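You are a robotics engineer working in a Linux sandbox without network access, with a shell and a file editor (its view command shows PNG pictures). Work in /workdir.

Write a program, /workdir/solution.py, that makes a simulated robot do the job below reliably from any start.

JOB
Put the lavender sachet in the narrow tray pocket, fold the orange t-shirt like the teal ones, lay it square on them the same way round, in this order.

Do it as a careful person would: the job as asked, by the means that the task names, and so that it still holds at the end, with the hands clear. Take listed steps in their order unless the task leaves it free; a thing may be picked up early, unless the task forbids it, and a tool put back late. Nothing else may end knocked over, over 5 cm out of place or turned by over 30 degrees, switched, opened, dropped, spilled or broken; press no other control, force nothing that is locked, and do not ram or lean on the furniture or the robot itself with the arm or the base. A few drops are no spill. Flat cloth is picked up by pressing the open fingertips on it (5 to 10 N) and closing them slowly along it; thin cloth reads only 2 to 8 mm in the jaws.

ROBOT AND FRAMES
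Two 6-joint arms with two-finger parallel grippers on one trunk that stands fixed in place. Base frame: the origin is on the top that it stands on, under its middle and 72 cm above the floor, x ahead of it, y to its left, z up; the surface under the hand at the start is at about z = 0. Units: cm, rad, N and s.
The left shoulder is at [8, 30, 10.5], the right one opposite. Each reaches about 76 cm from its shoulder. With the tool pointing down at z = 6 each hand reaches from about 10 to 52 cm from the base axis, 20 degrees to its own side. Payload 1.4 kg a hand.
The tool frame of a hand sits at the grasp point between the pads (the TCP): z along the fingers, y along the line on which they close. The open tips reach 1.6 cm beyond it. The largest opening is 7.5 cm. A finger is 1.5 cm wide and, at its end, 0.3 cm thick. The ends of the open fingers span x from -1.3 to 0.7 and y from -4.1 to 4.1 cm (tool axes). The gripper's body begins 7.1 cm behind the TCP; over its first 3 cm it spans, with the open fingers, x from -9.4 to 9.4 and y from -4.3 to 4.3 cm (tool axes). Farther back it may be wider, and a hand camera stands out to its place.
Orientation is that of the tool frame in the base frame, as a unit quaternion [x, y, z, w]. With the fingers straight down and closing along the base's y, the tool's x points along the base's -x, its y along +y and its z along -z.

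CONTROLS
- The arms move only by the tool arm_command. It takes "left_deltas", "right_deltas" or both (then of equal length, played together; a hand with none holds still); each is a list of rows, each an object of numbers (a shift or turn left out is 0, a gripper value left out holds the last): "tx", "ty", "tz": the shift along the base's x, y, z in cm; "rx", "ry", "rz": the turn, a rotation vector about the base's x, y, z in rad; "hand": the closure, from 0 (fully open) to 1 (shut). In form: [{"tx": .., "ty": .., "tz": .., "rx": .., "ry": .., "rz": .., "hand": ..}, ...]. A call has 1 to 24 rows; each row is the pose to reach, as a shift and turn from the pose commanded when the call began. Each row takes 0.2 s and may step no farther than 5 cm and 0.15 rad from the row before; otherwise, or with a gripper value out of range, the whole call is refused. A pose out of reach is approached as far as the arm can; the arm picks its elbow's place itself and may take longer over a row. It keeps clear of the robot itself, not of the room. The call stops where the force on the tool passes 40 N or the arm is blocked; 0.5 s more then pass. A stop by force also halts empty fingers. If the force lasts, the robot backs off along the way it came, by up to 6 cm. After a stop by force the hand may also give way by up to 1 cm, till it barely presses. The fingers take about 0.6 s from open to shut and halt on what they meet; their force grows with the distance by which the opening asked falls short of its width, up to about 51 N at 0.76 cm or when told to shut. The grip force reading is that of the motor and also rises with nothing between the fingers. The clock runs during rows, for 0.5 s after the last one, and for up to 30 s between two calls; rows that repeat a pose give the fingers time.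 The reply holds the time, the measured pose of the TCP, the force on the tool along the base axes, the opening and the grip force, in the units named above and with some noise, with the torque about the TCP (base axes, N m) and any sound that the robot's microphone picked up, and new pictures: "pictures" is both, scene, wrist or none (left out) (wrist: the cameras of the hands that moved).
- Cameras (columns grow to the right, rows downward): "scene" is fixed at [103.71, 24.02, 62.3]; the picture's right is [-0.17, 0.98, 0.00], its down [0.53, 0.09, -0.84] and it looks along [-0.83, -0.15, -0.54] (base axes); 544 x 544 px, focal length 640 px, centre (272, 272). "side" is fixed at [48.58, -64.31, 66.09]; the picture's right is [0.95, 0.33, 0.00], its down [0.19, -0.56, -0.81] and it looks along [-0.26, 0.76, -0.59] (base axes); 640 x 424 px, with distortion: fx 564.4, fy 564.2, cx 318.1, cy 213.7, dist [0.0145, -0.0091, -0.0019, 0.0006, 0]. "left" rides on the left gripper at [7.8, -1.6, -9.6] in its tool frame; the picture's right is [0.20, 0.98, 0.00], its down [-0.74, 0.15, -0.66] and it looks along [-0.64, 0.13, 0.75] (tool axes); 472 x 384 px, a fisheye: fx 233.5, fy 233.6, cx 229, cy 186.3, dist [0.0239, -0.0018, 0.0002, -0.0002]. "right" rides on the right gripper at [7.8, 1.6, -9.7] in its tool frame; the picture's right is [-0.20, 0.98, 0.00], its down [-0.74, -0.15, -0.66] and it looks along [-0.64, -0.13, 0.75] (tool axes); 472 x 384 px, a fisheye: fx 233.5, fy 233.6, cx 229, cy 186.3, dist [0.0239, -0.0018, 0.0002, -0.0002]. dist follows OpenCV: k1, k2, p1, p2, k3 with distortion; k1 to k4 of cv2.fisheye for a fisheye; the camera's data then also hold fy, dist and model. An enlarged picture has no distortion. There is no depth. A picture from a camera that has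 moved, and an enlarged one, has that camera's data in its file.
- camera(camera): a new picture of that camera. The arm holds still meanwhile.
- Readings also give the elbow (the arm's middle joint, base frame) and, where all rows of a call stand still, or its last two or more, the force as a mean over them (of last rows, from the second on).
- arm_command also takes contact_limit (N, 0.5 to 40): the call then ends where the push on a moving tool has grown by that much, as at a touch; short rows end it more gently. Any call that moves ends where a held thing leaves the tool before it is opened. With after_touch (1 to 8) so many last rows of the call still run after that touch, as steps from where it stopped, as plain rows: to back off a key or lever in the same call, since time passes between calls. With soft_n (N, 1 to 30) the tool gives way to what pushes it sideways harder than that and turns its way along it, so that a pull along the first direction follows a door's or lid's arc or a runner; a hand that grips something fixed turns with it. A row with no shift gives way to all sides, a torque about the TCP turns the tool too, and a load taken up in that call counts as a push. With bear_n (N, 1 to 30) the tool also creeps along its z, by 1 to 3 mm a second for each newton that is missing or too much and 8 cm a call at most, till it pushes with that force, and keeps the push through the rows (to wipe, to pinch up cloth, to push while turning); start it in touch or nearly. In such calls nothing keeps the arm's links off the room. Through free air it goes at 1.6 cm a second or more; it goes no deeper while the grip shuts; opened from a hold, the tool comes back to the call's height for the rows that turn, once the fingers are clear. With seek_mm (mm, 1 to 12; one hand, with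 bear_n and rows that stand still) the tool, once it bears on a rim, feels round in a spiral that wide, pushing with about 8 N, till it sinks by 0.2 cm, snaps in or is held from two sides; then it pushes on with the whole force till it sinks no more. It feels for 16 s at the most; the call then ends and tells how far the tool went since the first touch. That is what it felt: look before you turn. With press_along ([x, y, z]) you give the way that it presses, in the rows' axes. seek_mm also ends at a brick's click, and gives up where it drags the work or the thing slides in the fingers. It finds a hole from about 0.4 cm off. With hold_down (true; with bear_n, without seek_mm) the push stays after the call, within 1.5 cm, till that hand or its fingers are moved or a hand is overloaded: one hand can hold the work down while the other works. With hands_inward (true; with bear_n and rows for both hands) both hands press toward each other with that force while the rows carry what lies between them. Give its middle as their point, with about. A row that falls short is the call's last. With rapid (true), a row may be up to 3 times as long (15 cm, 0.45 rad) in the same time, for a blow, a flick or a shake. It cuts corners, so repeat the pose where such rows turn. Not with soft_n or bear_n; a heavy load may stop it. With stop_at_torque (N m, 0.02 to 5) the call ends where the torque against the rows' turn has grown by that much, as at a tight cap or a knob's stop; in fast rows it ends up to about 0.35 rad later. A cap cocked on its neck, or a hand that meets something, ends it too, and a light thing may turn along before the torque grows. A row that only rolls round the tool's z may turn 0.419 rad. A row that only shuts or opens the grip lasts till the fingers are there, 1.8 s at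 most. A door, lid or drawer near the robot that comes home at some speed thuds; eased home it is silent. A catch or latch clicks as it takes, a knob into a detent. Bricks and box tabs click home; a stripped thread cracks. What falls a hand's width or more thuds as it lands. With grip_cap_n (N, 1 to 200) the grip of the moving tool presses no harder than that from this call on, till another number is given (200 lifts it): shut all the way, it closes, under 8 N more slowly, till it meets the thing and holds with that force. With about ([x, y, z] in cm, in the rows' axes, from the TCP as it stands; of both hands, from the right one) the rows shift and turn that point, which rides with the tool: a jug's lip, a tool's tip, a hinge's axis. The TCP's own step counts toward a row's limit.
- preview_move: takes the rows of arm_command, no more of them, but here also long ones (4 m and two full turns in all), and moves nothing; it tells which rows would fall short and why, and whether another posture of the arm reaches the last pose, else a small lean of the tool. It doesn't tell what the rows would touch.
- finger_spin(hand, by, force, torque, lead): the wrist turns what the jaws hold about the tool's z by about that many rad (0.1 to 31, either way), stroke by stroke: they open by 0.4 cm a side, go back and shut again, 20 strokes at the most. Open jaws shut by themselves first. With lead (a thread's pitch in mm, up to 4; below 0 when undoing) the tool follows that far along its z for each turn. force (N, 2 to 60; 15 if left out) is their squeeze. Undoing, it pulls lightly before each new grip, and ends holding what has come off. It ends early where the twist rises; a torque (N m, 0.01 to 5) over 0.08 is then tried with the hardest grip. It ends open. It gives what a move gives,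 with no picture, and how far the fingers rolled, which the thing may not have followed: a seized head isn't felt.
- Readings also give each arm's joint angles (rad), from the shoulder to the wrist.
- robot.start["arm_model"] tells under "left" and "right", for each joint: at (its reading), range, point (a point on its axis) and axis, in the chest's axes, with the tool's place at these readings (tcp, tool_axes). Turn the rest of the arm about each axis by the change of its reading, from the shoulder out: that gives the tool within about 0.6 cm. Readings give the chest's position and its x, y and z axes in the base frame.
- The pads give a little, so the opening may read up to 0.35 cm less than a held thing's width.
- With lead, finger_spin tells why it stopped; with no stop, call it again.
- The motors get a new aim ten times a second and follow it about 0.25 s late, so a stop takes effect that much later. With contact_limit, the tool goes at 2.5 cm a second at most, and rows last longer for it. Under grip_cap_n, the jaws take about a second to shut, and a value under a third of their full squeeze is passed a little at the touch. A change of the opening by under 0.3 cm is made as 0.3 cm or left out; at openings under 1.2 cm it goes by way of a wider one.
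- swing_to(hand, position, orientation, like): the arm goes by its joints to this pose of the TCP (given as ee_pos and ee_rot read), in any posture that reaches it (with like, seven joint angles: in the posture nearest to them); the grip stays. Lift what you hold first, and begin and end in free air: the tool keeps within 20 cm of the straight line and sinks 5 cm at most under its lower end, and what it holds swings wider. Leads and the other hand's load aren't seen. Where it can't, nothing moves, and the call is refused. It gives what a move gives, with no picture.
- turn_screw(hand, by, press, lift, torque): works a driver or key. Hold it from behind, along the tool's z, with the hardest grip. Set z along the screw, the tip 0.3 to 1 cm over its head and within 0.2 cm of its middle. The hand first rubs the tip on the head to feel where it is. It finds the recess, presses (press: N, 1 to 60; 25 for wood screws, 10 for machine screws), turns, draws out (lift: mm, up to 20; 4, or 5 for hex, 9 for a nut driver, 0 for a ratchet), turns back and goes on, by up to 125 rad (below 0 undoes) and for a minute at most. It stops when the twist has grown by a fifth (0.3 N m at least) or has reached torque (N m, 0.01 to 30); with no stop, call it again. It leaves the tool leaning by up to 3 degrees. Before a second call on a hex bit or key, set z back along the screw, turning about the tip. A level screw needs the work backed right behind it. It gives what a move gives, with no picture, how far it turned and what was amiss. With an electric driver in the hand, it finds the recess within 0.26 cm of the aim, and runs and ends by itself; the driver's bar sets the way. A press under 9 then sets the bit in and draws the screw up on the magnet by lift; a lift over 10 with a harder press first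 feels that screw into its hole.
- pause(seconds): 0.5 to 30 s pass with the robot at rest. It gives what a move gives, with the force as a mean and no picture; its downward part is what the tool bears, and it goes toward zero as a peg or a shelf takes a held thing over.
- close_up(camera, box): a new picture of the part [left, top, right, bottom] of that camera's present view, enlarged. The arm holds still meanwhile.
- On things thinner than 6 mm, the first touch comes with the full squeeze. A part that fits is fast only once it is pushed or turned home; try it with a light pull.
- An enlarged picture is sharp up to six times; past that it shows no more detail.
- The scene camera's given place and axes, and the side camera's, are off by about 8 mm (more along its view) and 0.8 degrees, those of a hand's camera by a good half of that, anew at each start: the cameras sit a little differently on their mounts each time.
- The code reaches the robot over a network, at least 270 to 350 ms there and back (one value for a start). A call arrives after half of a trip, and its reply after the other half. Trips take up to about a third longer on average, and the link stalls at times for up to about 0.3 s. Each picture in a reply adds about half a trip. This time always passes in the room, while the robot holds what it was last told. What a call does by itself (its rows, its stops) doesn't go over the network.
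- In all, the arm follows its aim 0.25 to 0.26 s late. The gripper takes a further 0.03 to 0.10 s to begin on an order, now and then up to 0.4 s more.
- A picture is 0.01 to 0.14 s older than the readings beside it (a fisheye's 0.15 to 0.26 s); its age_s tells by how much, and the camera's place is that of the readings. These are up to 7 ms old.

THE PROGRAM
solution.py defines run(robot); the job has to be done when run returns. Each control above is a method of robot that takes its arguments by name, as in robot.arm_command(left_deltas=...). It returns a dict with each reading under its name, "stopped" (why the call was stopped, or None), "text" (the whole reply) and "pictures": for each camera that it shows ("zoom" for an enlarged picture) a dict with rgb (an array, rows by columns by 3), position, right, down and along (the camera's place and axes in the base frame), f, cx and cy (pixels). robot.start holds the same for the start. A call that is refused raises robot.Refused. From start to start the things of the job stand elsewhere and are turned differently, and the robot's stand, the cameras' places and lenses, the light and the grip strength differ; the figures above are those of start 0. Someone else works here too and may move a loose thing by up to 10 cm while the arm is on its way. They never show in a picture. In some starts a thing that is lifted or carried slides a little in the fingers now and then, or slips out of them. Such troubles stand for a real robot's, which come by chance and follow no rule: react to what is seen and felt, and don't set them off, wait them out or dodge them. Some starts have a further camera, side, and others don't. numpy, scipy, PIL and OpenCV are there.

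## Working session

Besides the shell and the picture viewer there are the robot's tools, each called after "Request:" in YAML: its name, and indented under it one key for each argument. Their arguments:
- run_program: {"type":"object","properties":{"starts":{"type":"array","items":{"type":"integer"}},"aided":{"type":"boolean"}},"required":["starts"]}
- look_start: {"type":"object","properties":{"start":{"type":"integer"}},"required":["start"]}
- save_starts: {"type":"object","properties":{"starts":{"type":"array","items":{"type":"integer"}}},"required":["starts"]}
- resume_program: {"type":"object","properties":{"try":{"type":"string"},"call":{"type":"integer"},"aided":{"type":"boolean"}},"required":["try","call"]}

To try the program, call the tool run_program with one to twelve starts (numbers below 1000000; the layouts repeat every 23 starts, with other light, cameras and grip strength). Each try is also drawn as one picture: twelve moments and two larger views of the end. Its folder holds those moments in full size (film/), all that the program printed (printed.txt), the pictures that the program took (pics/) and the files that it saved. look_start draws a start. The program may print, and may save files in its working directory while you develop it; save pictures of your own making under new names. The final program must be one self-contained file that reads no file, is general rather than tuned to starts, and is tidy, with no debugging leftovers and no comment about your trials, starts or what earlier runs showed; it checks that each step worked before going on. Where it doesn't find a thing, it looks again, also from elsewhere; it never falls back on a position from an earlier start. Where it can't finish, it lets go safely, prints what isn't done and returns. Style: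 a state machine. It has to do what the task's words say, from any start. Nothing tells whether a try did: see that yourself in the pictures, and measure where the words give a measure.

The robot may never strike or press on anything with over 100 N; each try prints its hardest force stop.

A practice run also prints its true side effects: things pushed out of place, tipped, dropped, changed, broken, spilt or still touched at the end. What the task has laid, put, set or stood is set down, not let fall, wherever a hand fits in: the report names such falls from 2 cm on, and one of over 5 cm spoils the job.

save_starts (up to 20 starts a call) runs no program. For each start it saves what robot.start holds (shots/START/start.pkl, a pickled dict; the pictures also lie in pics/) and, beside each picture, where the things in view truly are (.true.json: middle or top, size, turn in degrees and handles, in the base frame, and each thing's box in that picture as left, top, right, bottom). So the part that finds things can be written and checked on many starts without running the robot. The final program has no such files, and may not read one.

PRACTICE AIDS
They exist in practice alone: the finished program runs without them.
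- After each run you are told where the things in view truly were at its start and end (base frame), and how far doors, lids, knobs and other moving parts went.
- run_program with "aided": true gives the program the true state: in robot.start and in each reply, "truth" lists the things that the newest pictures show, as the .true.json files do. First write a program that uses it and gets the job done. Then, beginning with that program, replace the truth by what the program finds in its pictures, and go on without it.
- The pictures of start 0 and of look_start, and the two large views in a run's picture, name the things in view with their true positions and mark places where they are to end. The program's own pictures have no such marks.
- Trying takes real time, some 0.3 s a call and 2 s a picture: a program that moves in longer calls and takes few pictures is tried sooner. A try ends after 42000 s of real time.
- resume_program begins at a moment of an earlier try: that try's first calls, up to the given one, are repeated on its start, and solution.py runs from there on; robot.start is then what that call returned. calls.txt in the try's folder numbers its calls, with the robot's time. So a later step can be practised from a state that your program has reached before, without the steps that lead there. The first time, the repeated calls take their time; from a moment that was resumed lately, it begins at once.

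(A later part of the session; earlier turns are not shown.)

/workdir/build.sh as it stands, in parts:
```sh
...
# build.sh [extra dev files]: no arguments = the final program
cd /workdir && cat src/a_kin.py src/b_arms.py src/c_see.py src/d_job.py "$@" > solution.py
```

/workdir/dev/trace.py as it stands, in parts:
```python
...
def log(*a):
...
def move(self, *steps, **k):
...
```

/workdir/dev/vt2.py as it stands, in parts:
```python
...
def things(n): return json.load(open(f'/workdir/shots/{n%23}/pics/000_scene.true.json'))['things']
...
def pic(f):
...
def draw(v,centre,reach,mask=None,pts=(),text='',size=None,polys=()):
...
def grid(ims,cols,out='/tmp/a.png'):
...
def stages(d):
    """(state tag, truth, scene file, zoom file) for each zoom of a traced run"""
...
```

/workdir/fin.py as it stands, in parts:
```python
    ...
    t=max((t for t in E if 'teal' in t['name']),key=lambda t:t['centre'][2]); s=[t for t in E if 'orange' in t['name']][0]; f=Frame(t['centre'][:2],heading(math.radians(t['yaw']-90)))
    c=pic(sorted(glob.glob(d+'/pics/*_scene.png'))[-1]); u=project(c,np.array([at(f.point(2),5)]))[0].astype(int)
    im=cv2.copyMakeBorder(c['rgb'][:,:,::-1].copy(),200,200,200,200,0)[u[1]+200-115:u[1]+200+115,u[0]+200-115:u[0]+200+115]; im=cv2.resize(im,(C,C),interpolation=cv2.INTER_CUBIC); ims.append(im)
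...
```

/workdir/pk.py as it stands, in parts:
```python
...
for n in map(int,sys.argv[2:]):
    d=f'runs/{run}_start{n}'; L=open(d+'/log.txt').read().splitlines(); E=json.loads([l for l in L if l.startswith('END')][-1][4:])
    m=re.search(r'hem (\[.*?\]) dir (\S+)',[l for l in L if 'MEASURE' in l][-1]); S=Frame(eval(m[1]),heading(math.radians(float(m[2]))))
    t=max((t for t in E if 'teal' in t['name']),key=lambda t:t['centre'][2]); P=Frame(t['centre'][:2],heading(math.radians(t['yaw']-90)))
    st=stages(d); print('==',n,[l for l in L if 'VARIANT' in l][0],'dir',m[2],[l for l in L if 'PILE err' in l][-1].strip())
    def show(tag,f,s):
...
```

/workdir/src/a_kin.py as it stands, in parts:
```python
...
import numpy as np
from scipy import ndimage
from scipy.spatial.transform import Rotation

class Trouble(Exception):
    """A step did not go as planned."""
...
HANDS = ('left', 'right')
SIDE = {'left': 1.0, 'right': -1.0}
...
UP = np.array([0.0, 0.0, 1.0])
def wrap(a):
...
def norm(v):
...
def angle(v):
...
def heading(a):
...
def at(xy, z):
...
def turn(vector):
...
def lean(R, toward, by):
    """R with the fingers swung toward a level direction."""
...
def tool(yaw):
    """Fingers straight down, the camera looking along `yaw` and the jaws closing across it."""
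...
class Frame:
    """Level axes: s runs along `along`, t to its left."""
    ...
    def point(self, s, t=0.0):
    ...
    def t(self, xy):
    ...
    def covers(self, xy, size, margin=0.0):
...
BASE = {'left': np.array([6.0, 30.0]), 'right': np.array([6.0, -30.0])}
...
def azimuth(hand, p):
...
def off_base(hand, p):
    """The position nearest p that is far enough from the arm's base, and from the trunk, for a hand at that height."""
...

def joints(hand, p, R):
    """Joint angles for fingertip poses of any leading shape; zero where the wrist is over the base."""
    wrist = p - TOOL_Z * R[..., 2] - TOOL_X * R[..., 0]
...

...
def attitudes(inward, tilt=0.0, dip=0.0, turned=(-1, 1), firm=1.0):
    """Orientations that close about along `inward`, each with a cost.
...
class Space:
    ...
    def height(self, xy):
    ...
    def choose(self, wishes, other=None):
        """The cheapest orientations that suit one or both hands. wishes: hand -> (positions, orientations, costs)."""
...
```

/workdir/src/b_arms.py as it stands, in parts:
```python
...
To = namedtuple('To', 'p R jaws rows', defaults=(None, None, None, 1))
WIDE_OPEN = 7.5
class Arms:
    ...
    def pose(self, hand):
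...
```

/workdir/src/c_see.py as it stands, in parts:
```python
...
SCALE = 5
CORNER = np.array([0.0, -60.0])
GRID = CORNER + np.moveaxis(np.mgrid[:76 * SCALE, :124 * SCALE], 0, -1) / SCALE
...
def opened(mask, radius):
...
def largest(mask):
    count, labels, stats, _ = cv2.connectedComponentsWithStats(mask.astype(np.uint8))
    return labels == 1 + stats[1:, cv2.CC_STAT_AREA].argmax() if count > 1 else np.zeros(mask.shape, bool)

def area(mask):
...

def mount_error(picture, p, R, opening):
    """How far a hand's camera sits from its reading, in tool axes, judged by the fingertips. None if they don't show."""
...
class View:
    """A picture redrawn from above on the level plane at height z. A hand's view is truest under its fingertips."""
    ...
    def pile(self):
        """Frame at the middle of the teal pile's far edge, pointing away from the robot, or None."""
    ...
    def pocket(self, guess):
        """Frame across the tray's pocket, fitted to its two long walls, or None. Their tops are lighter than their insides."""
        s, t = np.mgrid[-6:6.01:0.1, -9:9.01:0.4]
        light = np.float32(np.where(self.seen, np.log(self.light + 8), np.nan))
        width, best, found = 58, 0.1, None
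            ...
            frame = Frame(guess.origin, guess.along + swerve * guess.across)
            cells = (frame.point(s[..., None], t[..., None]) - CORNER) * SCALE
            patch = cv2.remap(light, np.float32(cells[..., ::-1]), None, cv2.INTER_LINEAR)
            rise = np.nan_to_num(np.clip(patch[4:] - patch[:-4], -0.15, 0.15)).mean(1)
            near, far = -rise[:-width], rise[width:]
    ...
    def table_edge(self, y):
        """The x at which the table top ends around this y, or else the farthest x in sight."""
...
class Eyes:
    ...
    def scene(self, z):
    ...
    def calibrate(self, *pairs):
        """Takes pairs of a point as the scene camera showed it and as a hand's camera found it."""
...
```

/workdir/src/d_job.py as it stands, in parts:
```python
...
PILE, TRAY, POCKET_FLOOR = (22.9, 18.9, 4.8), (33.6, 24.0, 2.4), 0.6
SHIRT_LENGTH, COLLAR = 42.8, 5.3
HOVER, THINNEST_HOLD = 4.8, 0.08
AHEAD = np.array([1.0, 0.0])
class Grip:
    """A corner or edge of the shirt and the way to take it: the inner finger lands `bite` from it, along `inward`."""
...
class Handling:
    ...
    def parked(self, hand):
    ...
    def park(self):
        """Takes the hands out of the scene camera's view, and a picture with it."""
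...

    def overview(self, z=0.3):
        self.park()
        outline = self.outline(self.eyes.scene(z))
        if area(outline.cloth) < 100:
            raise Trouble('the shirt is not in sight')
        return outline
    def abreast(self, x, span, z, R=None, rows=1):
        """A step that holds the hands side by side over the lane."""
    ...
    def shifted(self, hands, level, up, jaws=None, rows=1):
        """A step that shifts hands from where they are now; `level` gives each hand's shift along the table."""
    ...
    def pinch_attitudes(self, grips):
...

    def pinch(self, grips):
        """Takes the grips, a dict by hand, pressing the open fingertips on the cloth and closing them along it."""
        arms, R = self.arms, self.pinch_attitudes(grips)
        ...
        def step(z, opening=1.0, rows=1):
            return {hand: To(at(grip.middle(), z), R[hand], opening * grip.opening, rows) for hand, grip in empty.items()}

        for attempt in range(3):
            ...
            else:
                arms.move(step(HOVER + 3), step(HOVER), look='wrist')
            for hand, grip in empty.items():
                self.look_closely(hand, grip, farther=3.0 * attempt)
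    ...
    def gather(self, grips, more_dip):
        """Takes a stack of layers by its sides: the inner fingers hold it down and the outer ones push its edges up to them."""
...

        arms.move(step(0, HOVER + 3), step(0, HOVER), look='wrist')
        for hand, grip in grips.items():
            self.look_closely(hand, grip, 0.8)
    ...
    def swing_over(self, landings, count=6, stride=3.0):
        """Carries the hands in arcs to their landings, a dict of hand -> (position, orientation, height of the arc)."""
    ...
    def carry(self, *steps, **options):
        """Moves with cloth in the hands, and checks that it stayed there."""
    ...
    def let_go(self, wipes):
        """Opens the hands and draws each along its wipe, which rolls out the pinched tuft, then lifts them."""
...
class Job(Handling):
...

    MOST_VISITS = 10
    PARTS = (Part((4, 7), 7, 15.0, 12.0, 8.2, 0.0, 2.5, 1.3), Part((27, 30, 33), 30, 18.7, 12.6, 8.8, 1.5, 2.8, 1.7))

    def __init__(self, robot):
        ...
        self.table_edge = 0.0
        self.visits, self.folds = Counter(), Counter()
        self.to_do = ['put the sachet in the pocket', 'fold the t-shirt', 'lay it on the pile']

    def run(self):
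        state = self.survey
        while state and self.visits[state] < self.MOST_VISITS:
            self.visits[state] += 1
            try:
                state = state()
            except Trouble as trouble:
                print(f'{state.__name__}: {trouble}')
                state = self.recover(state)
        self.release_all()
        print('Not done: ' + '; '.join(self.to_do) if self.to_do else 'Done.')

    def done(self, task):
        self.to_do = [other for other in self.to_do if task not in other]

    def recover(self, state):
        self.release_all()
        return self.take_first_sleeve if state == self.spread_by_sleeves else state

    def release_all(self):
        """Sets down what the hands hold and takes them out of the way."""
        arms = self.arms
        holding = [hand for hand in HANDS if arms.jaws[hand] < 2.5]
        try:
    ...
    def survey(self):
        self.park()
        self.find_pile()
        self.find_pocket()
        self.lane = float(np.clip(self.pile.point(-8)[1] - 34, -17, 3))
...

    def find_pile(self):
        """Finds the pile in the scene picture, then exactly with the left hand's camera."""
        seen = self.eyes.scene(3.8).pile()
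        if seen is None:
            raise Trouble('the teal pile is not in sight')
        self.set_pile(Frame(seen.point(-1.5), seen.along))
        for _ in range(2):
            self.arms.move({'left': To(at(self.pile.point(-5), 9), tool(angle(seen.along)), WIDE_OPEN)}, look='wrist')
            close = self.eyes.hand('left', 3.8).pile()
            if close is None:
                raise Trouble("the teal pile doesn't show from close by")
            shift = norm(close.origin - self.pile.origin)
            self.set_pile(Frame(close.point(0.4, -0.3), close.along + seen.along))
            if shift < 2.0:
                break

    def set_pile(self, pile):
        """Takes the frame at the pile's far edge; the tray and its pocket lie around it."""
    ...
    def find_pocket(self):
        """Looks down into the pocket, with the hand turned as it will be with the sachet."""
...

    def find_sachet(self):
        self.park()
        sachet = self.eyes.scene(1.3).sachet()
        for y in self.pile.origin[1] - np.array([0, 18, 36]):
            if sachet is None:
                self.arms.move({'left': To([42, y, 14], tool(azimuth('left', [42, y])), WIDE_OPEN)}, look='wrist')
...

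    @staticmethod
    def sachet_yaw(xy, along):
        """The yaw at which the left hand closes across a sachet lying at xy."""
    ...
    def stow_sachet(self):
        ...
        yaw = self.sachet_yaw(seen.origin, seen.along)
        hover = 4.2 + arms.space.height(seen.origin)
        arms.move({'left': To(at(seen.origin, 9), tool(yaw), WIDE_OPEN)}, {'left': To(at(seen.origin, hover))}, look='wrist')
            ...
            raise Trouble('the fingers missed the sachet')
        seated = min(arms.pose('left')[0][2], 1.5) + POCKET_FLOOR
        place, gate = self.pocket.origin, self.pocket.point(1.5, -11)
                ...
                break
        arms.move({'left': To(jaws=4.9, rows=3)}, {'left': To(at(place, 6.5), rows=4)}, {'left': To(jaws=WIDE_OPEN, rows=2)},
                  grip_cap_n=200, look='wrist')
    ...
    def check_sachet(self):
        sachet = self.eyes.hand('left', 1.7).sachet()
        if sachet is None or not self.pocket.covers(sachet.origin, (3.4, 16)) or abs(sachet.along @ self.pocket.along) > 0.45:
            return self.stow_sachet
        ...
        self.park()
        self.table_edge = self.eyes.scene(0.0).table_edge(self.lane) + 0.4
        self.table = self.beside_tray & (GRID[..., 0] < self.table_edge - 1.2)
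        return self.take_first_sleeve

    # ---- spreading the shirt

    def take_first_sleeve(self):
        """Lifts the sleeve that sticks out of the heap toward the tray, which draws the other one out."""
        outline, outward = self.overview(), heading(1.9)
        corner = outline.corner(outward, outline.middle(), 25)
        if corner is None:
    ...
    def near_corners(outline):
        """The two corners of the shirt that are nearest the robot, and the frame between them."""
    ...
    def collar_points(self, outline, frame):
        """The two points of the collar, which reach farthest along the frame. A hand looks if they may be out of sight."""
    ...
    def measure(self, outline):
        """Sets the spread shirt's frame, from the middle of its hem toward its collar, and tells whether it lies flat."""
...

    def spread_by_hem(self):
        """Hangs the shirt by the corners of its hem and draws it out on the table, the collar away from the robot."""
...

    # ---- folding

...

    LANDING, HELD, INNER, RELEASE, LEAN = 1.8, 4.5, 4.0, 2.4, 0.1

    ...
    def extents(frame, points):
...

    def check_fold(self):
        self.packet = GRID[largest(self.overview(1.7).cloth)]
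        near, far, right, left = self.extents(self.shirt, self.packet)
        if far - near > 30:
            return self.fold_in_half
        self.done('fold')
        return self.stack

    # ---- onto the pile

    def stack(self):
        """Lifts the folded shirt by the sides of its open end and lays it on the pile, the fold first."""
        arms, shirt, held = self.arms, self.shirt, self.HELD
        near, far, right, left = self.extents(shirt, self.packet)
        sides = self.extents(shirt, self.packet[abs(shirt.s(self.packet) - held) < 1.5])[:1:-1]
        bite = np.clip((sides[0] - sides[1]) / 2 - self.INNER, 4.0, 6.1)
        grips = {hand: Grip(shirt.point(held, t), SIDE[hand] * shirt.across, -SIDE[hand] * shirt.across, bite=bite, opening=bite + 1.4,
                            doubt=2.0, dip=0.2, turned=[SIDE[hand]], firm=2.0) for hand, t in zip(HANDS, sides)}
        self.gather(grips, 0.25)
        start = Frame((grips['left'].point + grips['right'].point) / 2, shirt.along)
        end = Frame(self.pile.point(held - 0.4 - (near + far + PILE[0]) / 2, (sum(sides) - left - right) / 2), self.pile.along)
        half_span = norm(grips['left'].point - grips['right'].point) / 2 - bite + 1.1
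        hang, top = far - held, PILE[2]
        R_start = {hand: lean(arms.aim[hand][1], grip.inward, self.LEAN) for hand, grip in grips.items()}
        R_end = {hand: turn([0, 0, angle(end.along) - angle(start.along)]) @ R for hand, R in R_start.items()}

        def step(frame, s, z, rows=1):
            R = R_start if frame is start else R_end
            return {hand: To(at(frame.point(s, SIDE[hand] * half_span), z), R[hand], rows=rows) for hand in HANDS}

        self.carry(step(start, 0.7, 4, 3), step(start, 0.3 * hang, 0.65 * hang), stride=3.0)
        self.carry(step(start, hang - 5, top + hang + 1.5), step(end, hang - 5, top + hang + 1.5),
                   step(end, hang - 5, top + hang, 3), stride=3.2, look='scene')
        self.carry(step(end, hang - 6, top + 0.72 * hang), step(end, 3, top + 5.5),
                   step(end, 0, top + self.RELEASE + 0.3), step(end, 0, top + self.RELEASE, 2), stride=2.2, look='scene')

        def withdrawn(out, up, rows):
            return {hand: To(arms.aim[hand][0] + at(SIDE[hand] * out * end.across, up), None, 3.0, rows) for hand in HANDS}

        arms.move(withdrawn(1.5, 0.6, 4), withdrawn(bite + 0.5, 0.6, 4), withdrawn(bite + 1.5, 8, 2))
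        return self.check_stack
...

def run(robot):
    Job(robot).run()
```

View /tmp/a.png

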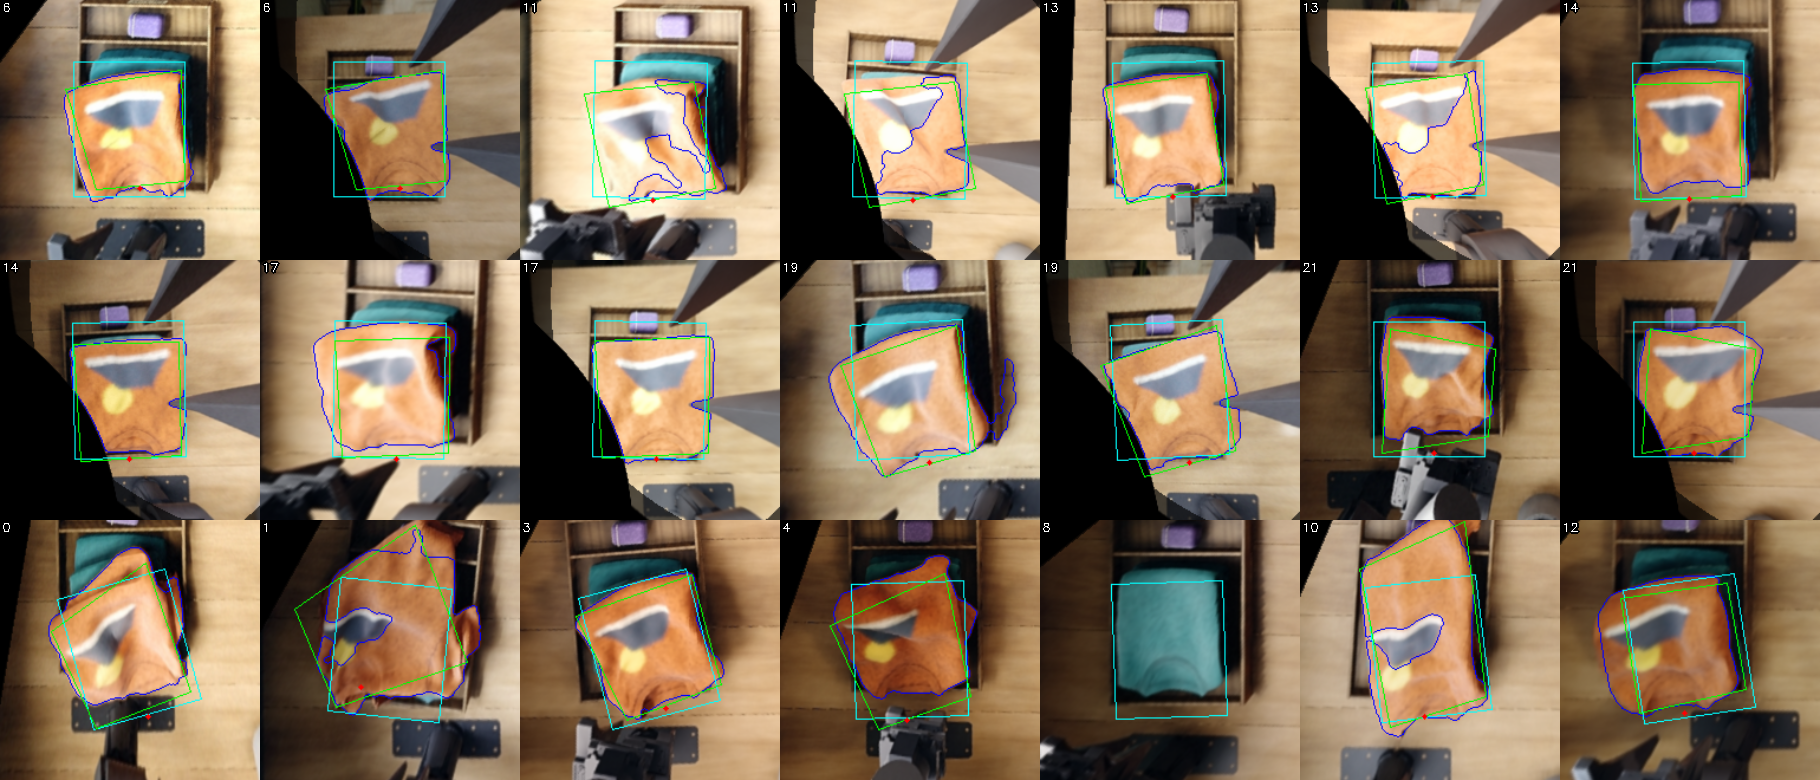

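```bash
cd /workdir && for d in runs/015_start* runs/016_start*; do echo $(basename $d) $(grep -h -E "PILE err|POCKET err" $d/log.txt | tr '\n' '|' | sed 's/  */ /g; s/PILE err//g; s/pocket \S*//g'); done; python - <<'E'
exec(open('/workdir/dev/vt2.py').read())
for n in range(0,23,1):
    T=things(n); print(n,[ (t['name'][:5],round(t['yaw'],1)) for t in T if 'teal' in t['name'] or 'laundry tray'==t['name']],end='; ')
E
```

```text
015_start0 s 2.3 t 0.1 yaw 1.0 s -0.2 t 0.6 yaw -2.1 s -0.5 t 0.4 yaw -1.8 POCKET err s 0.2 yaw -7.5|
015_start1 s -0.2 t -0.8 yaw 1.6 s -0.3 t -0.4 yaw 2.3 POCKET err s -0.6 yaw 0.0|
015_start10 s -1.0 t 0.2 yaw -1.0 s -0.8 t 0.2 yaw -0.8 POCKET err s 0.2 yaw -2.1|
015_start12 s -0.7 t 2.0 yaw -0.3 s -0.1 t 0.4 yaw -1.6 POCKET err s 0.3 yaw -6.1|
015_start14 s 0.8 t -0.9 yaw 0.7 s -0.6 t -0.1 yaw 2.3 s -0.6 t -0.1 yaw 2.2 POCKET err s 0.1 yaw 0.5|
015_start15 s -1.7 t -0.5 yaw 0.4 s 0.9 t -0.3 yaw 1.0 s 0.9 t -0.4 yaw 0.9 POCKET err s 0.4 yaw 0.2|
015_start2 s 1.0 t 2.0 yaw -0.1 s 0.1 t -0.2 yaw 0.1 s 0.2 t -0.3 yaw 0.2 POCKET err s 0.5 yaw -3.8|
015_start20 s -0.5 t 1.3 yaw -0.3 s 0.2 t 0.8 yaw -0.5 POCKET err s 0.5 yaw -2.4|
015_start3 s -1.6 t -0.2 yaw 1.9 s 0.4 t 0.3 yaw 2.7 POCKET err s 0.1 yaw 1.5|
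015_start4 s 0.9 t -0.1 yaw 0.5 s -0.8 t 0.1 yaw -0.0 s -0.9 t 0.1 yaw -0.2 POCKET err s -0.1 yaw -2.6|
015_start5 s 0.4 t 0.0 yaw 0.0 s -0.5 t 0.4 yaw 1.6 POCKET err s 0.2 yaw 1.4|
015_start8 s -0.4 t 2.3 yaw -0.4 s 0.2 t -0.2 yaw -0.5 s 0.4 t -0.6 yaw -0.2 POCKET err s -0.2 yaw -3.7|
016_start11 s -1.0 t -1.2 yaw 1.1 s -0.0 t 0.7 yaw -0.0 s -0.7 t 0.7 yaw -0.6 POCKET err s 0.4 yaw -4.0|
016_start13 s -0.2 t 0.1 yaw 1.3 s -0.7 t -0.4 yaw 0.6 POCKET err s -0.2 yaw -3.4|
016_start14 s 0.8 t -0.9 yaw 0.7 s -0.6 t -0.1 yaw 2.0 s -0.5 t -0.0 yaw 2.4 POCKET err s 0.0 yaw 0.6|
016_start16 s 2.6 t -0.7 yaw 1.0 s -0.1 t -0.8 yaw 4.3 s 0.1 t -0.6 yaw 4.4 POCKET err s -0.4 yaw 5.0|
016_start17 s 0.9 t 1.0 yaw 0.6 s -0.5 t -0.4 yaw 1.9 POCKET err s -0.1 yaw 1.2|
016_start18 s 2.1 t -0.7 yaw 1.2 s -0.3 t 0.2 yaw 0.1 s -0.9 t 0.3 yaw -0.1 POCKET err s 0.2 yaw -3.5|
016_start19 s 0.1 t 0.5 yaw 0.6 s -0.4 t -0.6 yaw 1.0 POCKET err s -0.0 yaw 0.3|
016_start21 s 0.5 t 0.1 yaw 2.4 s -0.5 t -1.2 yaw 1.6 POCKET err s -0.4 yaw -0.7|
016_start22 s -0.6 t -0.4 yaw 1.6 s 0.6 t -0.3 yaw 2.2 POCKET err s 0.1 yaw 1.1|
016_start6 s -0.8 t -0.1 yaw 0.1 s -0.3 t -0.3 yaw 0.9 POCKET err s -0.6 yaw 0.2|
016_start7 s 1.8 t 0.5 yaw 0.0 s -0.4 t 0.2 yaw 0.9 s -0.4 t 0.3 yaw 0.8 POCKET err s 0.0 yaw -1.5|
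016_start9 s -0.9 t 3.3 yaw -0.2 s -1.0 t 0.5 yaw -0.2 s -0.2 t 0.2 yaw -0.3 POCKET err s 0.1 yaw -3.1|
0 [('folde', 91.0), ('laund', 91.0), ('folde', 90.0)]; 1 [('laund', 84.0), ('folde', 84.0), ('folde', 83.0)]; 2 [('folde', 92.0), ('laund', 92.0), ('folde', 91.0)]; 3 [('folde', 94.0), ('laund', 94.0), ('folde', 93.0)]; 4 [('folde', 92.0), ('laund', 91.0), ('folde', 91.0)]; 5 [('folde', 88.0), ('laund', 87.0), ('folde', 87.0)]; 6 [('folde', 90.0), ('laund', 89.0), ('folde', 89.0)]; 7 [('folde', 89.0), ('laund', 89.0), ('folde', 88.0)]; 8 [('folde', 92.0), ('laund', 92.0), ('folde', 91.0)]; 9 [('folde', 90.0), ('laund', 90.0), ('folde', 89.0)]; 10 [('folde', 88.0), ('laund', 87.0), ('folde', 87.0)]; 11 [('folde', 89.0), ('laund', 89.0), ('folde', 88.0)]; 12 [('laund', 90.0), ('folde', 90.0), ('folde', 89.0)]; 13 [('laund', 90.0), ('folde', 90.0), ('folde', 89.0)]; 14 [('laund', 91.0), ('folde', 91.0), ('folde', 90.0)]; 15 [('laund', 89.0), ('folde', 90.0), ('folde', 89.0)]; 16 [('folde', 90.0), ('folde', 89.0), ('laund', 90.0)]; 17 [('laund', 87.0), ('folde', 88.0), ('folde', 87.0)]; 18 [('laund', 94.0), ('folde', 94.0), ('folde', 93.0)]; 19 [('folde', 93.0), ('laund', 92.0), ('folde', 92.0)]; 20 [('laund', 87.0), ('folde', 88.0), ('folde', 87.0)]; 21 [('folde', 90.0), ('laund', 90.0), ('folde', 89.0)]; 22 [('laund', 95.0), ('folde', 95.0), ('folde', 94.0)]; 
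```

```bash
cd /workdir && cp -r src src_016 && python - <<'E'
import re
p='src/d_job.py'; s=open(p).read()
def rep(a,b,cnt=1):
    global s
    assert s.count(a)>=1,a[:60]
    s=s.replace(a,b,cnt)
def between(a,b,new):
    global s
    i=s.index(a); j=s.index(b,i); s=s[:i]+new+s[j:]

# ---- pinch approach off the base
rep("""            return {hand: To(at(grip.middle(), z), R[hand], opening * grip.opening, rows) for hand, grip in empty.items()}
""","""            return {hand: To(at(grip.middle(), z), R[hand], opening * grip.opening, rows) for hand, grip in empty.items()}
""")
rep("""                arms.move(step(HOVER + 3), step(HOVER), look='wrist')
            for hand, grip in empty""","""                self.approach(step(HOVER))
            for hand, grip in empty""")
rep("""        arms.move(step(0, HOVER + 3), step(0, HOVER), look='wrist')
""","""        self.approach(step(0, HOVER))
""")
rep("""    def pinch(self, grips):
""","""    def first_workable(self, choices):
        \"\"\"The first of several sets of grips that the hands can take.\"\"\"
        for grips in choices[:-1]:
            try:
                self.pinch_attitudes(grips)
                return grips
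            except Trouble:
                continue
        return choices[-1]

    def approach(self, step):
        \"\"\"Comes down to a step from above and looks with the hands' cameras.\"\"\"
        self.arms.move({hand: to._replace(p=off_base(hand, to.p + 3 * UP)) for hand, to in step.items()}, step, look='wrist')

    def pinch(self, grips):
""")

# ---- state machine
between("    def run(self):\n        state","    def release_all",'''    def run(self):
        state = self.survey
        while state and self.visits[state] < self.MOST_VISITS and self.troubles[state] < self.MOST_TROUBLES:
            self.visits[state] += 1
            try:
                state = state()
            except Trouble as trouble:
                print(f'{state.__name__}: {trouble}')
                self.troubles[state] += 1
                state = self.recover(state)
        self.release_all()
        print('Not done: ' + '; '.join(self.to_do) if self.to_do else 'Done.')

    def done(self, task):
        self.to_do = [other for other in self.to_do if task not in other]

    def recover(self, state):
        """Lets go, and goes back to the state that looks at how things lie now."""
        self.release_all()
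        return {self.spread_by_sleeves: self.take_first_sleeve, self.spread_by_hem: self.check_flat, self.check_flat: self.spread_by_hem,
                self.fold_in_half: self.check_fold, self.stack: self.check_fold}.get(state, state)

''')
rep("    MOST_VISITS = 10\n","    MOST_VISITS, MOST_TROUBLES, MOST_SPREADS = 12, 4, 4\n")
rep("self.visits, self.folds = Counter(), Counter()","self.visits, self.troubles, self.folds = Counter(), Counter(), Counter()")

# ---- pile
between("    def find_pile(self):","    def set_pile",'''    def find_pile(self):
        """Finds the pile and the way it is turned in the scene picture, then its exact place with the left hand's camera."""
        self.park()
        seen = self.eyes.scene(3.8).pile()
        self.set_pile(Frame(seen.point(-1.5), seen.along) if seen else self.search('teal pile', View.pile, 3.8))
        for _ in range(2):
            self.arms.move({'left': To(at(self.pile.point(-5), 9), tool(angle(self.pile.along)), WIDE_OPEN)}, look='wrist')
            close, tips = self.eyes.hand('left', 3.8).pile(), self.arms.pose('left')[0][:2]
            if close is None:
                raise Trouble("the teal pile doesn't show from close by")
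            before, under_tips = self.pile, Frame(tips, self.pile.along)
            self.set_pile(Frame(under_tips.point(0.6 - close.s(tips), -0.3 - close.t(tips)), before.along))
            if norm(before.origin - self.pile.origin) < 2.5:
                break

''')
rep("""        self.park()
        self.find_pile()
        self.find_pocket()""","""        self.find_pile()
        self.find_pocket()""")
between("    def find_sachet(self):","    @staticmethod\n    def sachet_yaw",'''    def find_sachet(self):
        self.park()
        return self.eyes.scene(1.3).sachet() or self.search('sachet', View.sachet, 1.3)

''')
rep("""    def overview(self, z=0.3):
        self.park()
        outline = self.outline(self.eyes.scene(z))
        if area(outline.cloth) < 100:
""","""    def tour(self, z):
        \"\"\"Views of the table from the hands, one place after another.\"\"\"
        for hand, y in (('left', 40), ('left', 22), ('left', 4), ('right', -14), ('right', -32)):
            for x in (46, 32):
                self.arms.move({other: self.parked(other) for other in HANDS} | {hand: To([x, y, 15], tool(azimuth(hand, [x, y])), WIDE_OPEN)},
                               look='wrist')
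                yield self.eyes.hand(hand, z)

    def search(self, name, find, z):
        \"\"\"Looks with the hands for a thing that the scene camera doesn't show.\"\"\"
        found = next(filter(None, map(find, self.tour(z))), None)
        if found is None:
            raise Trouble(f'the {name} is not in sight')
        return found

    def overview(self, z=0.3):
        self.park()
        outline = self.outline(self.eyes.scene(z))
        if area(outline.cloth) < 100:
            outline = self.outline(*self.tour(z))
        if area(outline.cloth) < 100:
""")

# ---- sachet
between("        hover = 4.2 + arms.space.height(seen.origin)","        seated =",'''        hover, sachet = 5.4 + arms.space.height(seen.origin), seen
        arms.move({'left': To(at(seen.origin, 10), tool(yaw), WIDE_OPEN)})
        for _ in range(3):
            aimed = sachet
            arms.move({'left': To(at(aimed.origin, hover), rows=2)}, look='wrist')
            sachet = self.eyes.hand('left', 1.4).sachet()
            if sachet is None or norm(sachet.origin - aimed.origin) > 4.5 or abs(sachet.along @ seen.across) > 0.4:
                raise Trouble('the sachet is no longer where it was seen')
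            if norm(sachet.origin - aimed.origin) < 1.2:
                break
        self.eyes.calibrate((at(seen.origin, 1.3), at(sachet.origin, 1.3)))
        arms.move({'left': To(at(sachet.origin, hover - 1), rows=2)}, {'left': To(at(sachet.origin, 0.7), rows=5)})
        arms.move({'left': To(jaws=0)}, grip_cap_n=12)
        width = arms.width('left')
        if not 1.7 < width < 4.7:
            arms.move({'left': To(jaws=WIDE_OPEN, rows=3)}, {'left': To(at(sachet.origin, 9))})
            raise Trouble('the fingers missed the sachet')
''')
rep("To(jaws=4.9, rows=3)","To(jaws=min(width + 1.3, 4.9), rows=3)")
rep("""        if sachet is None or not self.pocket.covers(sachet.origin, (3.4, 16))""","""        if sachet is None or not self.pocket.covers(sachet.origin, (4.0, 16))""")
rep("        self.table_edge = self.eyes.scene(0.0).table_edge(self.lane) + 0.4\n        self.table = self.beside_tray & (GRID[..., 0] < self.table_edge - 1.2)\n","        self.find_table()\n")
rep("""    # ---- spreading the shirt
""","""    # ---- spreading the shirt

    def find_table(self):
        self.table_edge = self.eyes.scene(0.0).table_edge(self.lane) + 0.4
        self.table = self.beside_tray & (GRID[..., 0] < self.table_edge - 1.2)
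""")

# ---- hem lay
between("    def spread_by_hem(self):","    # ---- folding",'''    Z_EDGE = 36.0

    def spread_by_hem(self):
        """Hangs the shirt by the corners of its hem and draws it over the table's edge onto the table, the collar last."""
        corners, hem = self.near_corners(self.overview())
        grips = self.first_workable([
            {hand: Grip(corners[hand], SIDE[hand] * hem.across - hem.along, 0.5 * hem.along - SIDE[hand] * hem.across,
                        corner=True, offset=up * hem.along, turned=[SIDE[hand]]) for hand in HANDS} for up in (0.7, 2.0, 3.3, 4.6)])
        self.pinch(grips)
        up, span = norm(grips['left'].offset) - 0.7, 26.5
        near = np.clip(self.table_edge - SHIRT_LENGTH + 0.8, 13.5, 21.5) + up
        ends = self.abreast(near, span, 1.4)
        R = self.arms.choose({hand: ([np.array(ends[hand].p)], *attitudes(0.2 * AHEAD - [0, SIDE[hand]], turned=[SIDE[hand]], firm=0.3))
                              for hand in HANDS})

        def beyond_edge(by, z, rows=1):
            reach = min(farthest_x(hand, self.lane + SIDE[hand] * span / 2, z - up) for hand in HANDS)
            return self.abreast(min(self.table_edge + by, reach), span, z - up, rows=rows)

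        self.carry(self.shifted(HANDS, lambda hand: 2 * hem.along, 6.4, rows=2), beyond_edge(-18, 28.5), beyond_edge(-1, 46),
                   beyond_edge(3.5, 44, 2), beyond_edge(4.5, self.Z_EDGE + 3, 3), beyond_edge(0, self.Z_EDGE, 2),
                   self.abreast(near + 18, span, 0.45 * self.Z_EDGE), self.abreast(near + 6, span, 5.0, R),
                   self.abreast(near, span, 1.4, R, rows=3))
        self.let_go({hand: np.zeros(2) for hand in HANDS})
        return self.check_flat

    def check_flat(self):
        flat = self.measure(self.overview())
        return self.fold_sides if flat or self.visits[self.spread_by_hem] >= self.MOST_SPREADS else self.spread_by_hem

''')

# ---- half fold
between("    LANDING, HELD, INNER","    @staticmethod\n    def extents",'''    LANDING, HELD, INNER, RELEASE, LEAN = 0.8, 5.0, 3.6, 2.2, 0.1

    def hem_middle(self, outline):
        """The middle of the hem, now that the sides are folded in."""
        shirt = self.shirt
        sides = [outline.edge(shirt.point(4.5, SIDE[hand] * 8), SIDE[hand] * shirt.across, half=2.5) for hand in HANDS]
        middle = shirt.origin if any(side is None for side in sides) else shirt.point(0, shirt.t(np.mean(sides, 0)))
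        edge = outline.edge(middle, -shirt.along, half=5)
        return middle if edge is None else edge

    def fold_in_half(self):
        """Takes both shoulders with the flaps under them and lays the collar just beyond the hem."""
        hem = self.hem_middle(self.overview(1.0))
        collar = self.collar_points(self.overview(0.5), self.shirt)
        neck = (collar['left'] + collar['right']) / 2
        shirt = self.shirt = Frame(hem, neck - hem)
        grips = {}
        for hand in HANDS:
            outward = SIDE[hand] * shirt.across
            grips[hand] = Grip(neck + 7.4 * outward - 1.1 * shirt.along, shirt.along, -shirt.along - 0.42 * outward, offset=0.8 * outward,
                               bite=4.0, opening=4.8, doubt=1.5, tilt=0.5, turned=[SIDE[hand]])
        self.pinch(grips)
        landings = {hand: at(shirt.point(self.LANDING, shirt.t(grip.middle())), 3.0) for hand, grip in grips.items()}
        R = self.arms.choose({hand: ([p, p + 4 * UP + at(2 * shirt.along, 0)], *grips[hand].attitudes) for hand, p in landings.items()})
        self.swing_over({hand: (landings[hand], R[hand], 10.5) for hand in HANDS}, count=8, stride=3.5)
        self.let_go({hand: -2.5 * shirt.along for hand in HANDS})
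        return self.check_fold

''')

between("    def check_fold(self):","def run(robot)",'''    def check_fold(self):
        """Turns the shirt's frame square to the fold."""
        shirt, self.packet = self.shirt, GRID[largest(self.overview(1.3).cloth)]
        near, far, right, left = self.extents(shirt, self.packet)
        if far - near > 36:
            return self.fold_in_half
        fold = straight_end(self.packet, Frame(shirt.point(far, (left + right) / 2), shirt.along))
        if fold is None or not 17 < far - near < 28:
            raise Trouble('the shirt is not folded in half')
        self.shirt = Frame(shirt.origin, fold.along)
        self.done('fold')
        return self.stack

    # ---- onto the pile

    def fold_on_pile(self):
        """Frame at the orange shirt's fold as the newest scene picture shows it over the pile, or None."""
        view = self.eyes.scene(PILE[2] + 1.0)
        near_edge = Frame(self.pile.point(-3.0), self.pile.along).covers(GRID, (15.0, 26.0))
        warm = largest(opened(view.warm & (view.red > 0) & near_edge, 3))
        return straight_end(GRID[warm], self.pile) if area(warm) > 30 else None

    def stack(self):
        """Lifts the folded shirt by the sides of its open end, lays it on the pile, the fold first, and draws it square."""
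        self.find_pile()
        arms, shirt, held = self.arms, self.shirt, self.HELD
        near, far, right, left = self.extents(shirt, self.packet)
        sides = self.extents(shirt, self.packet[abs(shirt.s(self.packet) - held) < 1.5])[:1:-1]
        bite = np.clip((sides[0] - sides[1]) / 2 - self.INNER, 4.0, 6.1)
        grips = {hand: Grip(shirt.point(held, t), SIDE[hand] * shirt.across, -SIDE[hand] * shirt.across, bite=bite, opening=bite + 1.4,
                            doubt=2.0, dip=0.2, turned=[SIDE[hand]], firm=2.0) for hand, t in zip(HANDS, sides)}
        self.gather(grips, 0.25)
        start = Frame((grips['left'].point + grips['right'].point) / 2, shirt.along)
        end = Frame(self.pile.point(held + 0.8 - (near + far + PILE[0]) / 2), self.pile.along)
        half_span = norm(grips['left'].point - grips['right'].point) / 2 - bite + 1.1
        hang, top = far - held, PILE[2]
        R_start = {hand: lean(arms.aim[hand][1], grip.inward, self.LEAN) for hand, grip in grips.items()}

        def step(frame, s, z, rows=1, yaw=0.0):
            hands = Frame(frame.point(s), heading(angle(frame.along) + yaw))
            turned = turn([0, 0, angle(hands.along) - angle(start.along)])
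            return {hand: To(at(hands.point(0, SIDE[hand] * half_span), z), turned @ R_start[hand], rows=rows) for hand in HANDS}

        yaw, low = 0.0, top + self.RELEASE
        self.carry(step(start, 0.7, 4, 3), step(start, 0.3 * hang, 0.65 * hang), stride=3.0)
        self.carry(step(start, hang - 5, top + hang + 1.5), step(end, hang - 4.5, top + hang + 1.5), step(end, hang - 4.5, top + hang, 3),
                   step(end, hang - 5.5, top + 0.72 * hang), step(end, 5, top + 5.5), step(end, self.DRAW, low + 0.6, 2), stride=2.8, look='scene')
        for s in (self.DRAW / 2, 0.0):
            fold = self.fold_on_pile()
            if fold:
                yaw = np.clip(yaw - self.GAIN * wrap(angle(fold.along) - angle(end.along)), -0.3, 0.3)
            self.carry(step(end, s, low, 3, yaw), look='scene')

        def withdrawn(out, up, rows):
            return {hand: To(arms.aim[hand][0] + at(SIDE[hand] * out * end.across, up), None, 3.0, rows) for hand in HANDS}

        arms.move(withdrawn(1.5, 0.6, 4), withdrawn(bite + 0.5, 0.6, 4), withdrawn(bite + 1.5, 8, 2))
        return self.check_stack

    DRAW, GAIN = 2.4, 1.0

    def check_stack(self):
        self.park()
        fold = self.fold_on_pile()
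        if fold and abs(self.pile.s(fold.origin)) < 3.0 and abs(fold.along @ self.pile.across) < 0.17:
            self.done('pile')
        return None


''')
open(p,'w').write(s)

p='src/a_kin.py'; s=open(p).read()
rep('''def joints(hand, p, R):''','''def farthest_x(hand, y, z):
    """How far ahead a hand gets at this y and z."""
    radius = 2.0 + math.sqrt(74.0 ** 2 - (z - 10.5) ** 2)
    return BASE[hand][0] + math.sqrt(radius ** 2 - (y - BASE[hand][1]) ** 2)


def joints(hand, p, R):''')
rep("from scipy import ndimage\n","from scipy import ndimage, stats\n")
open(p,'w').write(s)

p='src/c_see.py'; s=open(p).read()
rep("count, labels, stats, _ =","count, labels, sizes, _ ="); rep("1 + stats[1:,","1 + sizes[1:,")
rep('''def mount_error(''','''def straight_end(points, frame):
    """Frame on the straight edge at which points end along `frame`, or None."""
    lanes = np.arange(-7.0, 7.1, 0.5)
    for _ in range(2):
        s, t = frame.s(points), frame.t(points)
        ends = np.array([s[abs(t - lane) < 0.3].max(initial=-99) for lane in lanes])
        slope, offset = stats.siegelslopes(ends, lanes)
        on = (abs(ends - offset - slope * lanes) < 0.7) & (ends > -99)
        if on.sum() < 0.6 * len(lanes):
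            return None
        slope, offset = np.polyfit(lanes[on], ends[on], 1)
        frame = Frame(frame.point(offset), frame.along - slope * frame.across)
    return frame


def mount_error(''')
open(p,'w').write(s)
E
cat > /tmp/f.py <<'E'
exec(open('/workdir/dev/vt2.py').read())
R=lambda v:np.round(np.array(v,float),1).tolist(); ims=[]
run=sys.argv[1]
def rep(tag,f,s,file,n):
    q=np.array(s['corners'])[:,:2]; q=q[np.argsort(f.s(q))[2:]]; q=q[np.argsort(f.t(q))]; ty=-math.degrees(math.atan2(f.s(q[1])-f.s(q[0]),f.t(q[1])-f.t(q[0])))
    v=View(pic(file),5.8); pile=Frame(f.point(11.45),f.along); ne=Frame(pile.point(-3.0),pile.along).covers(GRID,(15.0,26.0)); m=largest(opened(v.warm&(v.red>0)&ne,3)); e=straight_end(GRID[m],pile)
    print(f' | {tag} true s {f.s(q).mean():.1f} yaw {ty:.1f} seen',e and R([f.s(e.origin),math.degrees(wrap(angle(e.along)-angle(f.along)))]),end='')
    ims.append(draw(v,f.point(5),17,m,[],str(n),220,[(np.array(s['corners']),(0,255,0))]+([(np.array([e.point(0,7),e.point(0,-7)]),(0,0,255))] if e else [])))
for n in map(int,sys.argv[2:]):
    d=f'runs/{run}_start{n}'; L=open(d+'/log.txt').read().splitlines(); E=json.loads([l for l in L if l.startswith('END')][-1][4:])
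    t=max((t for t in E if 'teal' in t['name']),key=lambda t:t['centre'][2]); P=Frame(t['centre'][:2],heading(math.radians(t['yaw']-90)))
    st=stages(d); print(n,end='')
    for b in [x for x in st if x[0]=='stack'][-int(os.environ.get('N',1)):]: rep('held',P,b[1],b[2],n)
    rep('end',P,[t for t in E if 'orange' in t['name']][0],sorted(glob.glob(d+'/pics/*_scene.png'))[-1],n); print()
grid(ims,8)
E
python /tmp/f.py 016 6 11 13 14 17 19 21
```

```text
6 | held true s 8.3 yaw 9.6 seen [9.1, 7.5] | end true s 8.4 yaw 9.5 seen [9.1, 7.3]
11 | held true s 7.0 yaw 6.5 seen [8.5, -1.5] | end true s 7.1 yaw 7.7 seen [8.3, -0.2]
13 | held true s 8.1 yaw 7.5 seen [15.5, -0.9] | end true s 8.2 yaw 7.5 seen [15.6, -0.9]
14 | held true s 7.7 yaw 0.6 seen [9.7, 0.2] | end true s 7.9 yaw 0.3 seen [9.8, 0.2]
17 | held true s 8.6 yaw 1.9 seen [11.2, 2.9] | end true s 8.6 yaw 2.5 seen [11.1, 3.1]
19 | held true s 7.5 yaw 16.1 seen [9.4, 9.5] | end true s 7.7 yaw 16.2 seen [9.3, 11.5]
21 | held true s 8.3 yaw 2.8 seen None | end true s 8.4 yaw -11.1 seen [11.8, -2.2]
```

View /tmp/a.png

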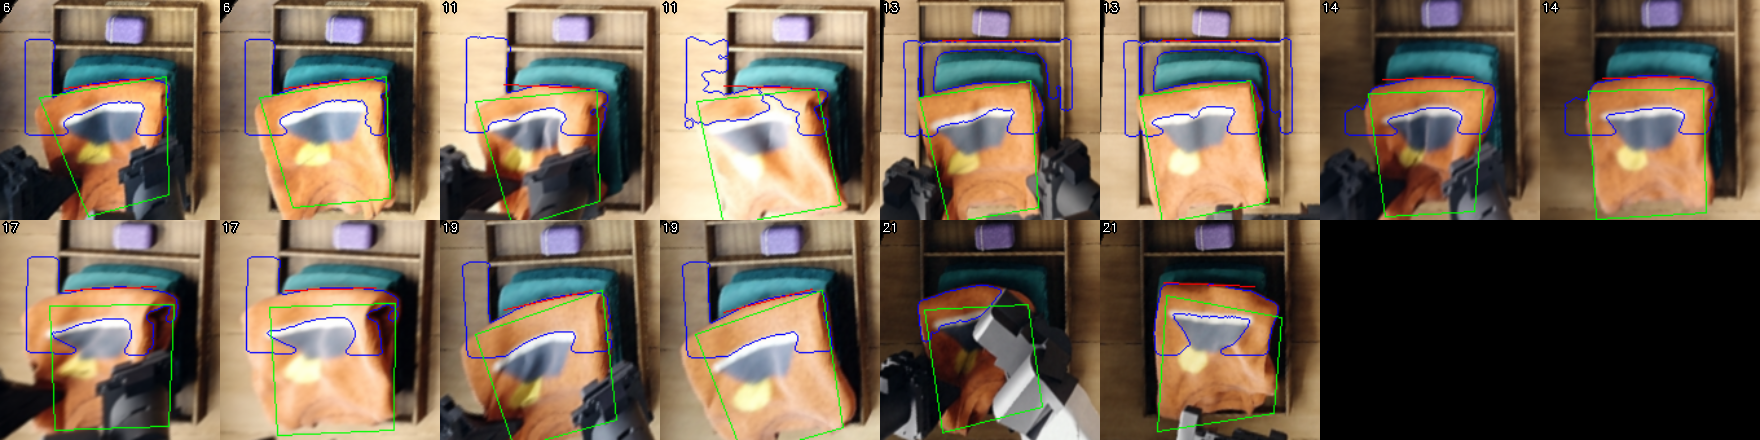

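```bash
cd /workdir && python - <<'E'
p='src/c_see.py'; s=open(p).read()
def rep(a,b,cnt=1):
    global s
    assert s.count(a)>=1,a[:60]
    s=s.replace(a,b,cnt)
def between(a,b,new):
    global s
    i=s.index(a); j=s.index(b,i); s=s[:i]+new+s[j:]
between("def straight_end(","def mount_error(",'''def sample(values, frame, s, t):
    """Values of the grid at places in a frame."""
    cells = (frame.point(s[..., None], t[..., None]) - CORNER) * SCALE
    return cv2.remap(np.float32(values), np.float32(cells[..., ::-1]), None, cv2.INTER_LINEAR)


def straight_edge(values, frame):
    """Frame on the straight line near a frame's origin across which the values drop most, or None."""
    s, t = np.mgrid[-3.5:3.51:0.1, -7.5:7.51:0.5]
    drop = -ndimage.gaussian_filter1d(sample(values, frame, s, t), 3.0, axis=0, order=1)
    lanes, places = t[0], s[drop.argmax(0), 0]
    slope, offset = stats.siegelslopes(places, lanes)
    on = (abs(places - offset - slope * lanes) < 0.8) & (drop.max(0) > 0.01)
    if on.mean() < 0.6:
        return None
    slope, offset = np.polyfit(lanes[on], places[on], 1)
    return Frame(frame.point(offset), frame.along - slope * frame.across)


''')
rep("""            cells = (frame.point(s[..., None], t[..., None]) - CORNER) * SCALE
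            patch = cv2.remap(light, np.float32(cells[..., ::-1]), None, cv2.INTER_LINEAR)
""","""            patch = sample(light, frame, s, t)
""")
rep("light = np.float32(np.where(self.seen, np.log(self.light + 8), np.nan))","light = np.where(self.seen, np.log(self.light + 8), np.nan)")
open(p,'w').write(s)
E
cat > /tmp/f.py <<'E'
exec(open('/workdir/dev/vt2.py').read())
R=lambda v:np.round(np.array(v,float),1).tolist(); ims=[]
run=sys.argv[1]
def rep(tag,f,s,file,n):
    q=np.array(s['corners'])[:,:2]; q=q[np.argsort(f.s(q))[2:]]; q=q[np.argsort(f.t(q))]; ty=-math.degrees(math.atan2(f.s(q[1])-f.s(q[0]),f.t(q[1])-f.t(q[0])))
    v=View(pic(file),5.8); g=Frame(f.point(f.s(q).mean()+1.3),f.along); print(f' | {tag} true s {f.s(q).mean():.1f} yaw {ty:.1f} seen',end=' ')
    for sig in (v.rgb[...,0],np.sqrt(v.rgb[...,0])):
        e=straight_edge(sig,g); print(e and R([f.s(e.origin),math.degrees(wrap(angle(e.along)-angle(f.along)))]),end='')
    ims.append(draw(v,f.point(5),17,None,[],str(n),220,[(np.array(s['corners']),(0,255,0))]+([(np.array([e.point(0,7),e.point(0,-7)]),(0,0,255))] if e else [])))
for n in map(int,sys.argv[2:]):
    d=f'runs/{run}_start{n}'; L=open(d+'/log.txt').read().splitlines(); E=json.loads([l for l in L if l.startswith('END')][-1][4:])
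    t=max((t for t in E if 'teal' in t['name']),key=lambda t:t['centre'][2]); P=Frame(t['centre'][:2],heading(math.radians(t['yaw']-90)))
    st=stages(d); print(n,end='')
    for b in [x for x in st if x[0]=='stack'][-int(os.environ.get('N',1)):]: rep('held',P,b[1],b[2],n)
    rep('end',P,[t for t in E if 'orange' in t['name']][0],sorted(glob.glob(d+'/pics/*_scene.png'))[-1],n); print()
grid(ims,8)
E
python /tmp/f.py 016 6 11 13 14 17 19 21
```

```text
6 | held true s 8.3 yaw 9.6 seen [9.0, 7.5][9.1, 8.3] | end true s 8.4 yaw 9.5 seen [9.1, 7.4][9.1, 7.6]
11 | held true s 7.0 yaw 6.5 seen [8.3, 0.7][8.3, 0.8] | end true s 7.1 yaw 7.7 seen [8.2, 0.7][8.1, 2.3]
13 | held true s 8.1 yaw 7.5 seen [8.9, 4.1][8.9, 4.0] | end true s 8.2 yaw 7.5 seen [9.0, 4.1][9.0, 4.0]
14 | held true s 7.7 yaw 0.6 seen [9.5, 2.8][9.6, 2.1] | end true s 7.9 yaw 0.3 seen [9.8, 0.4][9.9, 0.3]
17 | held true s 8.6 yaw 1.9 seen [11.1, 2.3][11.2, 1.6] | end true s 8.6 yaw 2.5 seen [11.0, 2.9][11.1, 2.8]
19 | held true s 7.5 yaw 16.1 seen [9.4, 9.3][9.4, 10.1] | end true s 7.7 yaw 16.2 seen [9.3, 11.2][9.3, 11.2]
21 | held true s 8.3 yaw 2.8 seen [11.3, -4.8][11.5, -8.0] | end true s 8.4 yaw -11.1 seen [11.7, -5.4][11.8, -5.3]
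```

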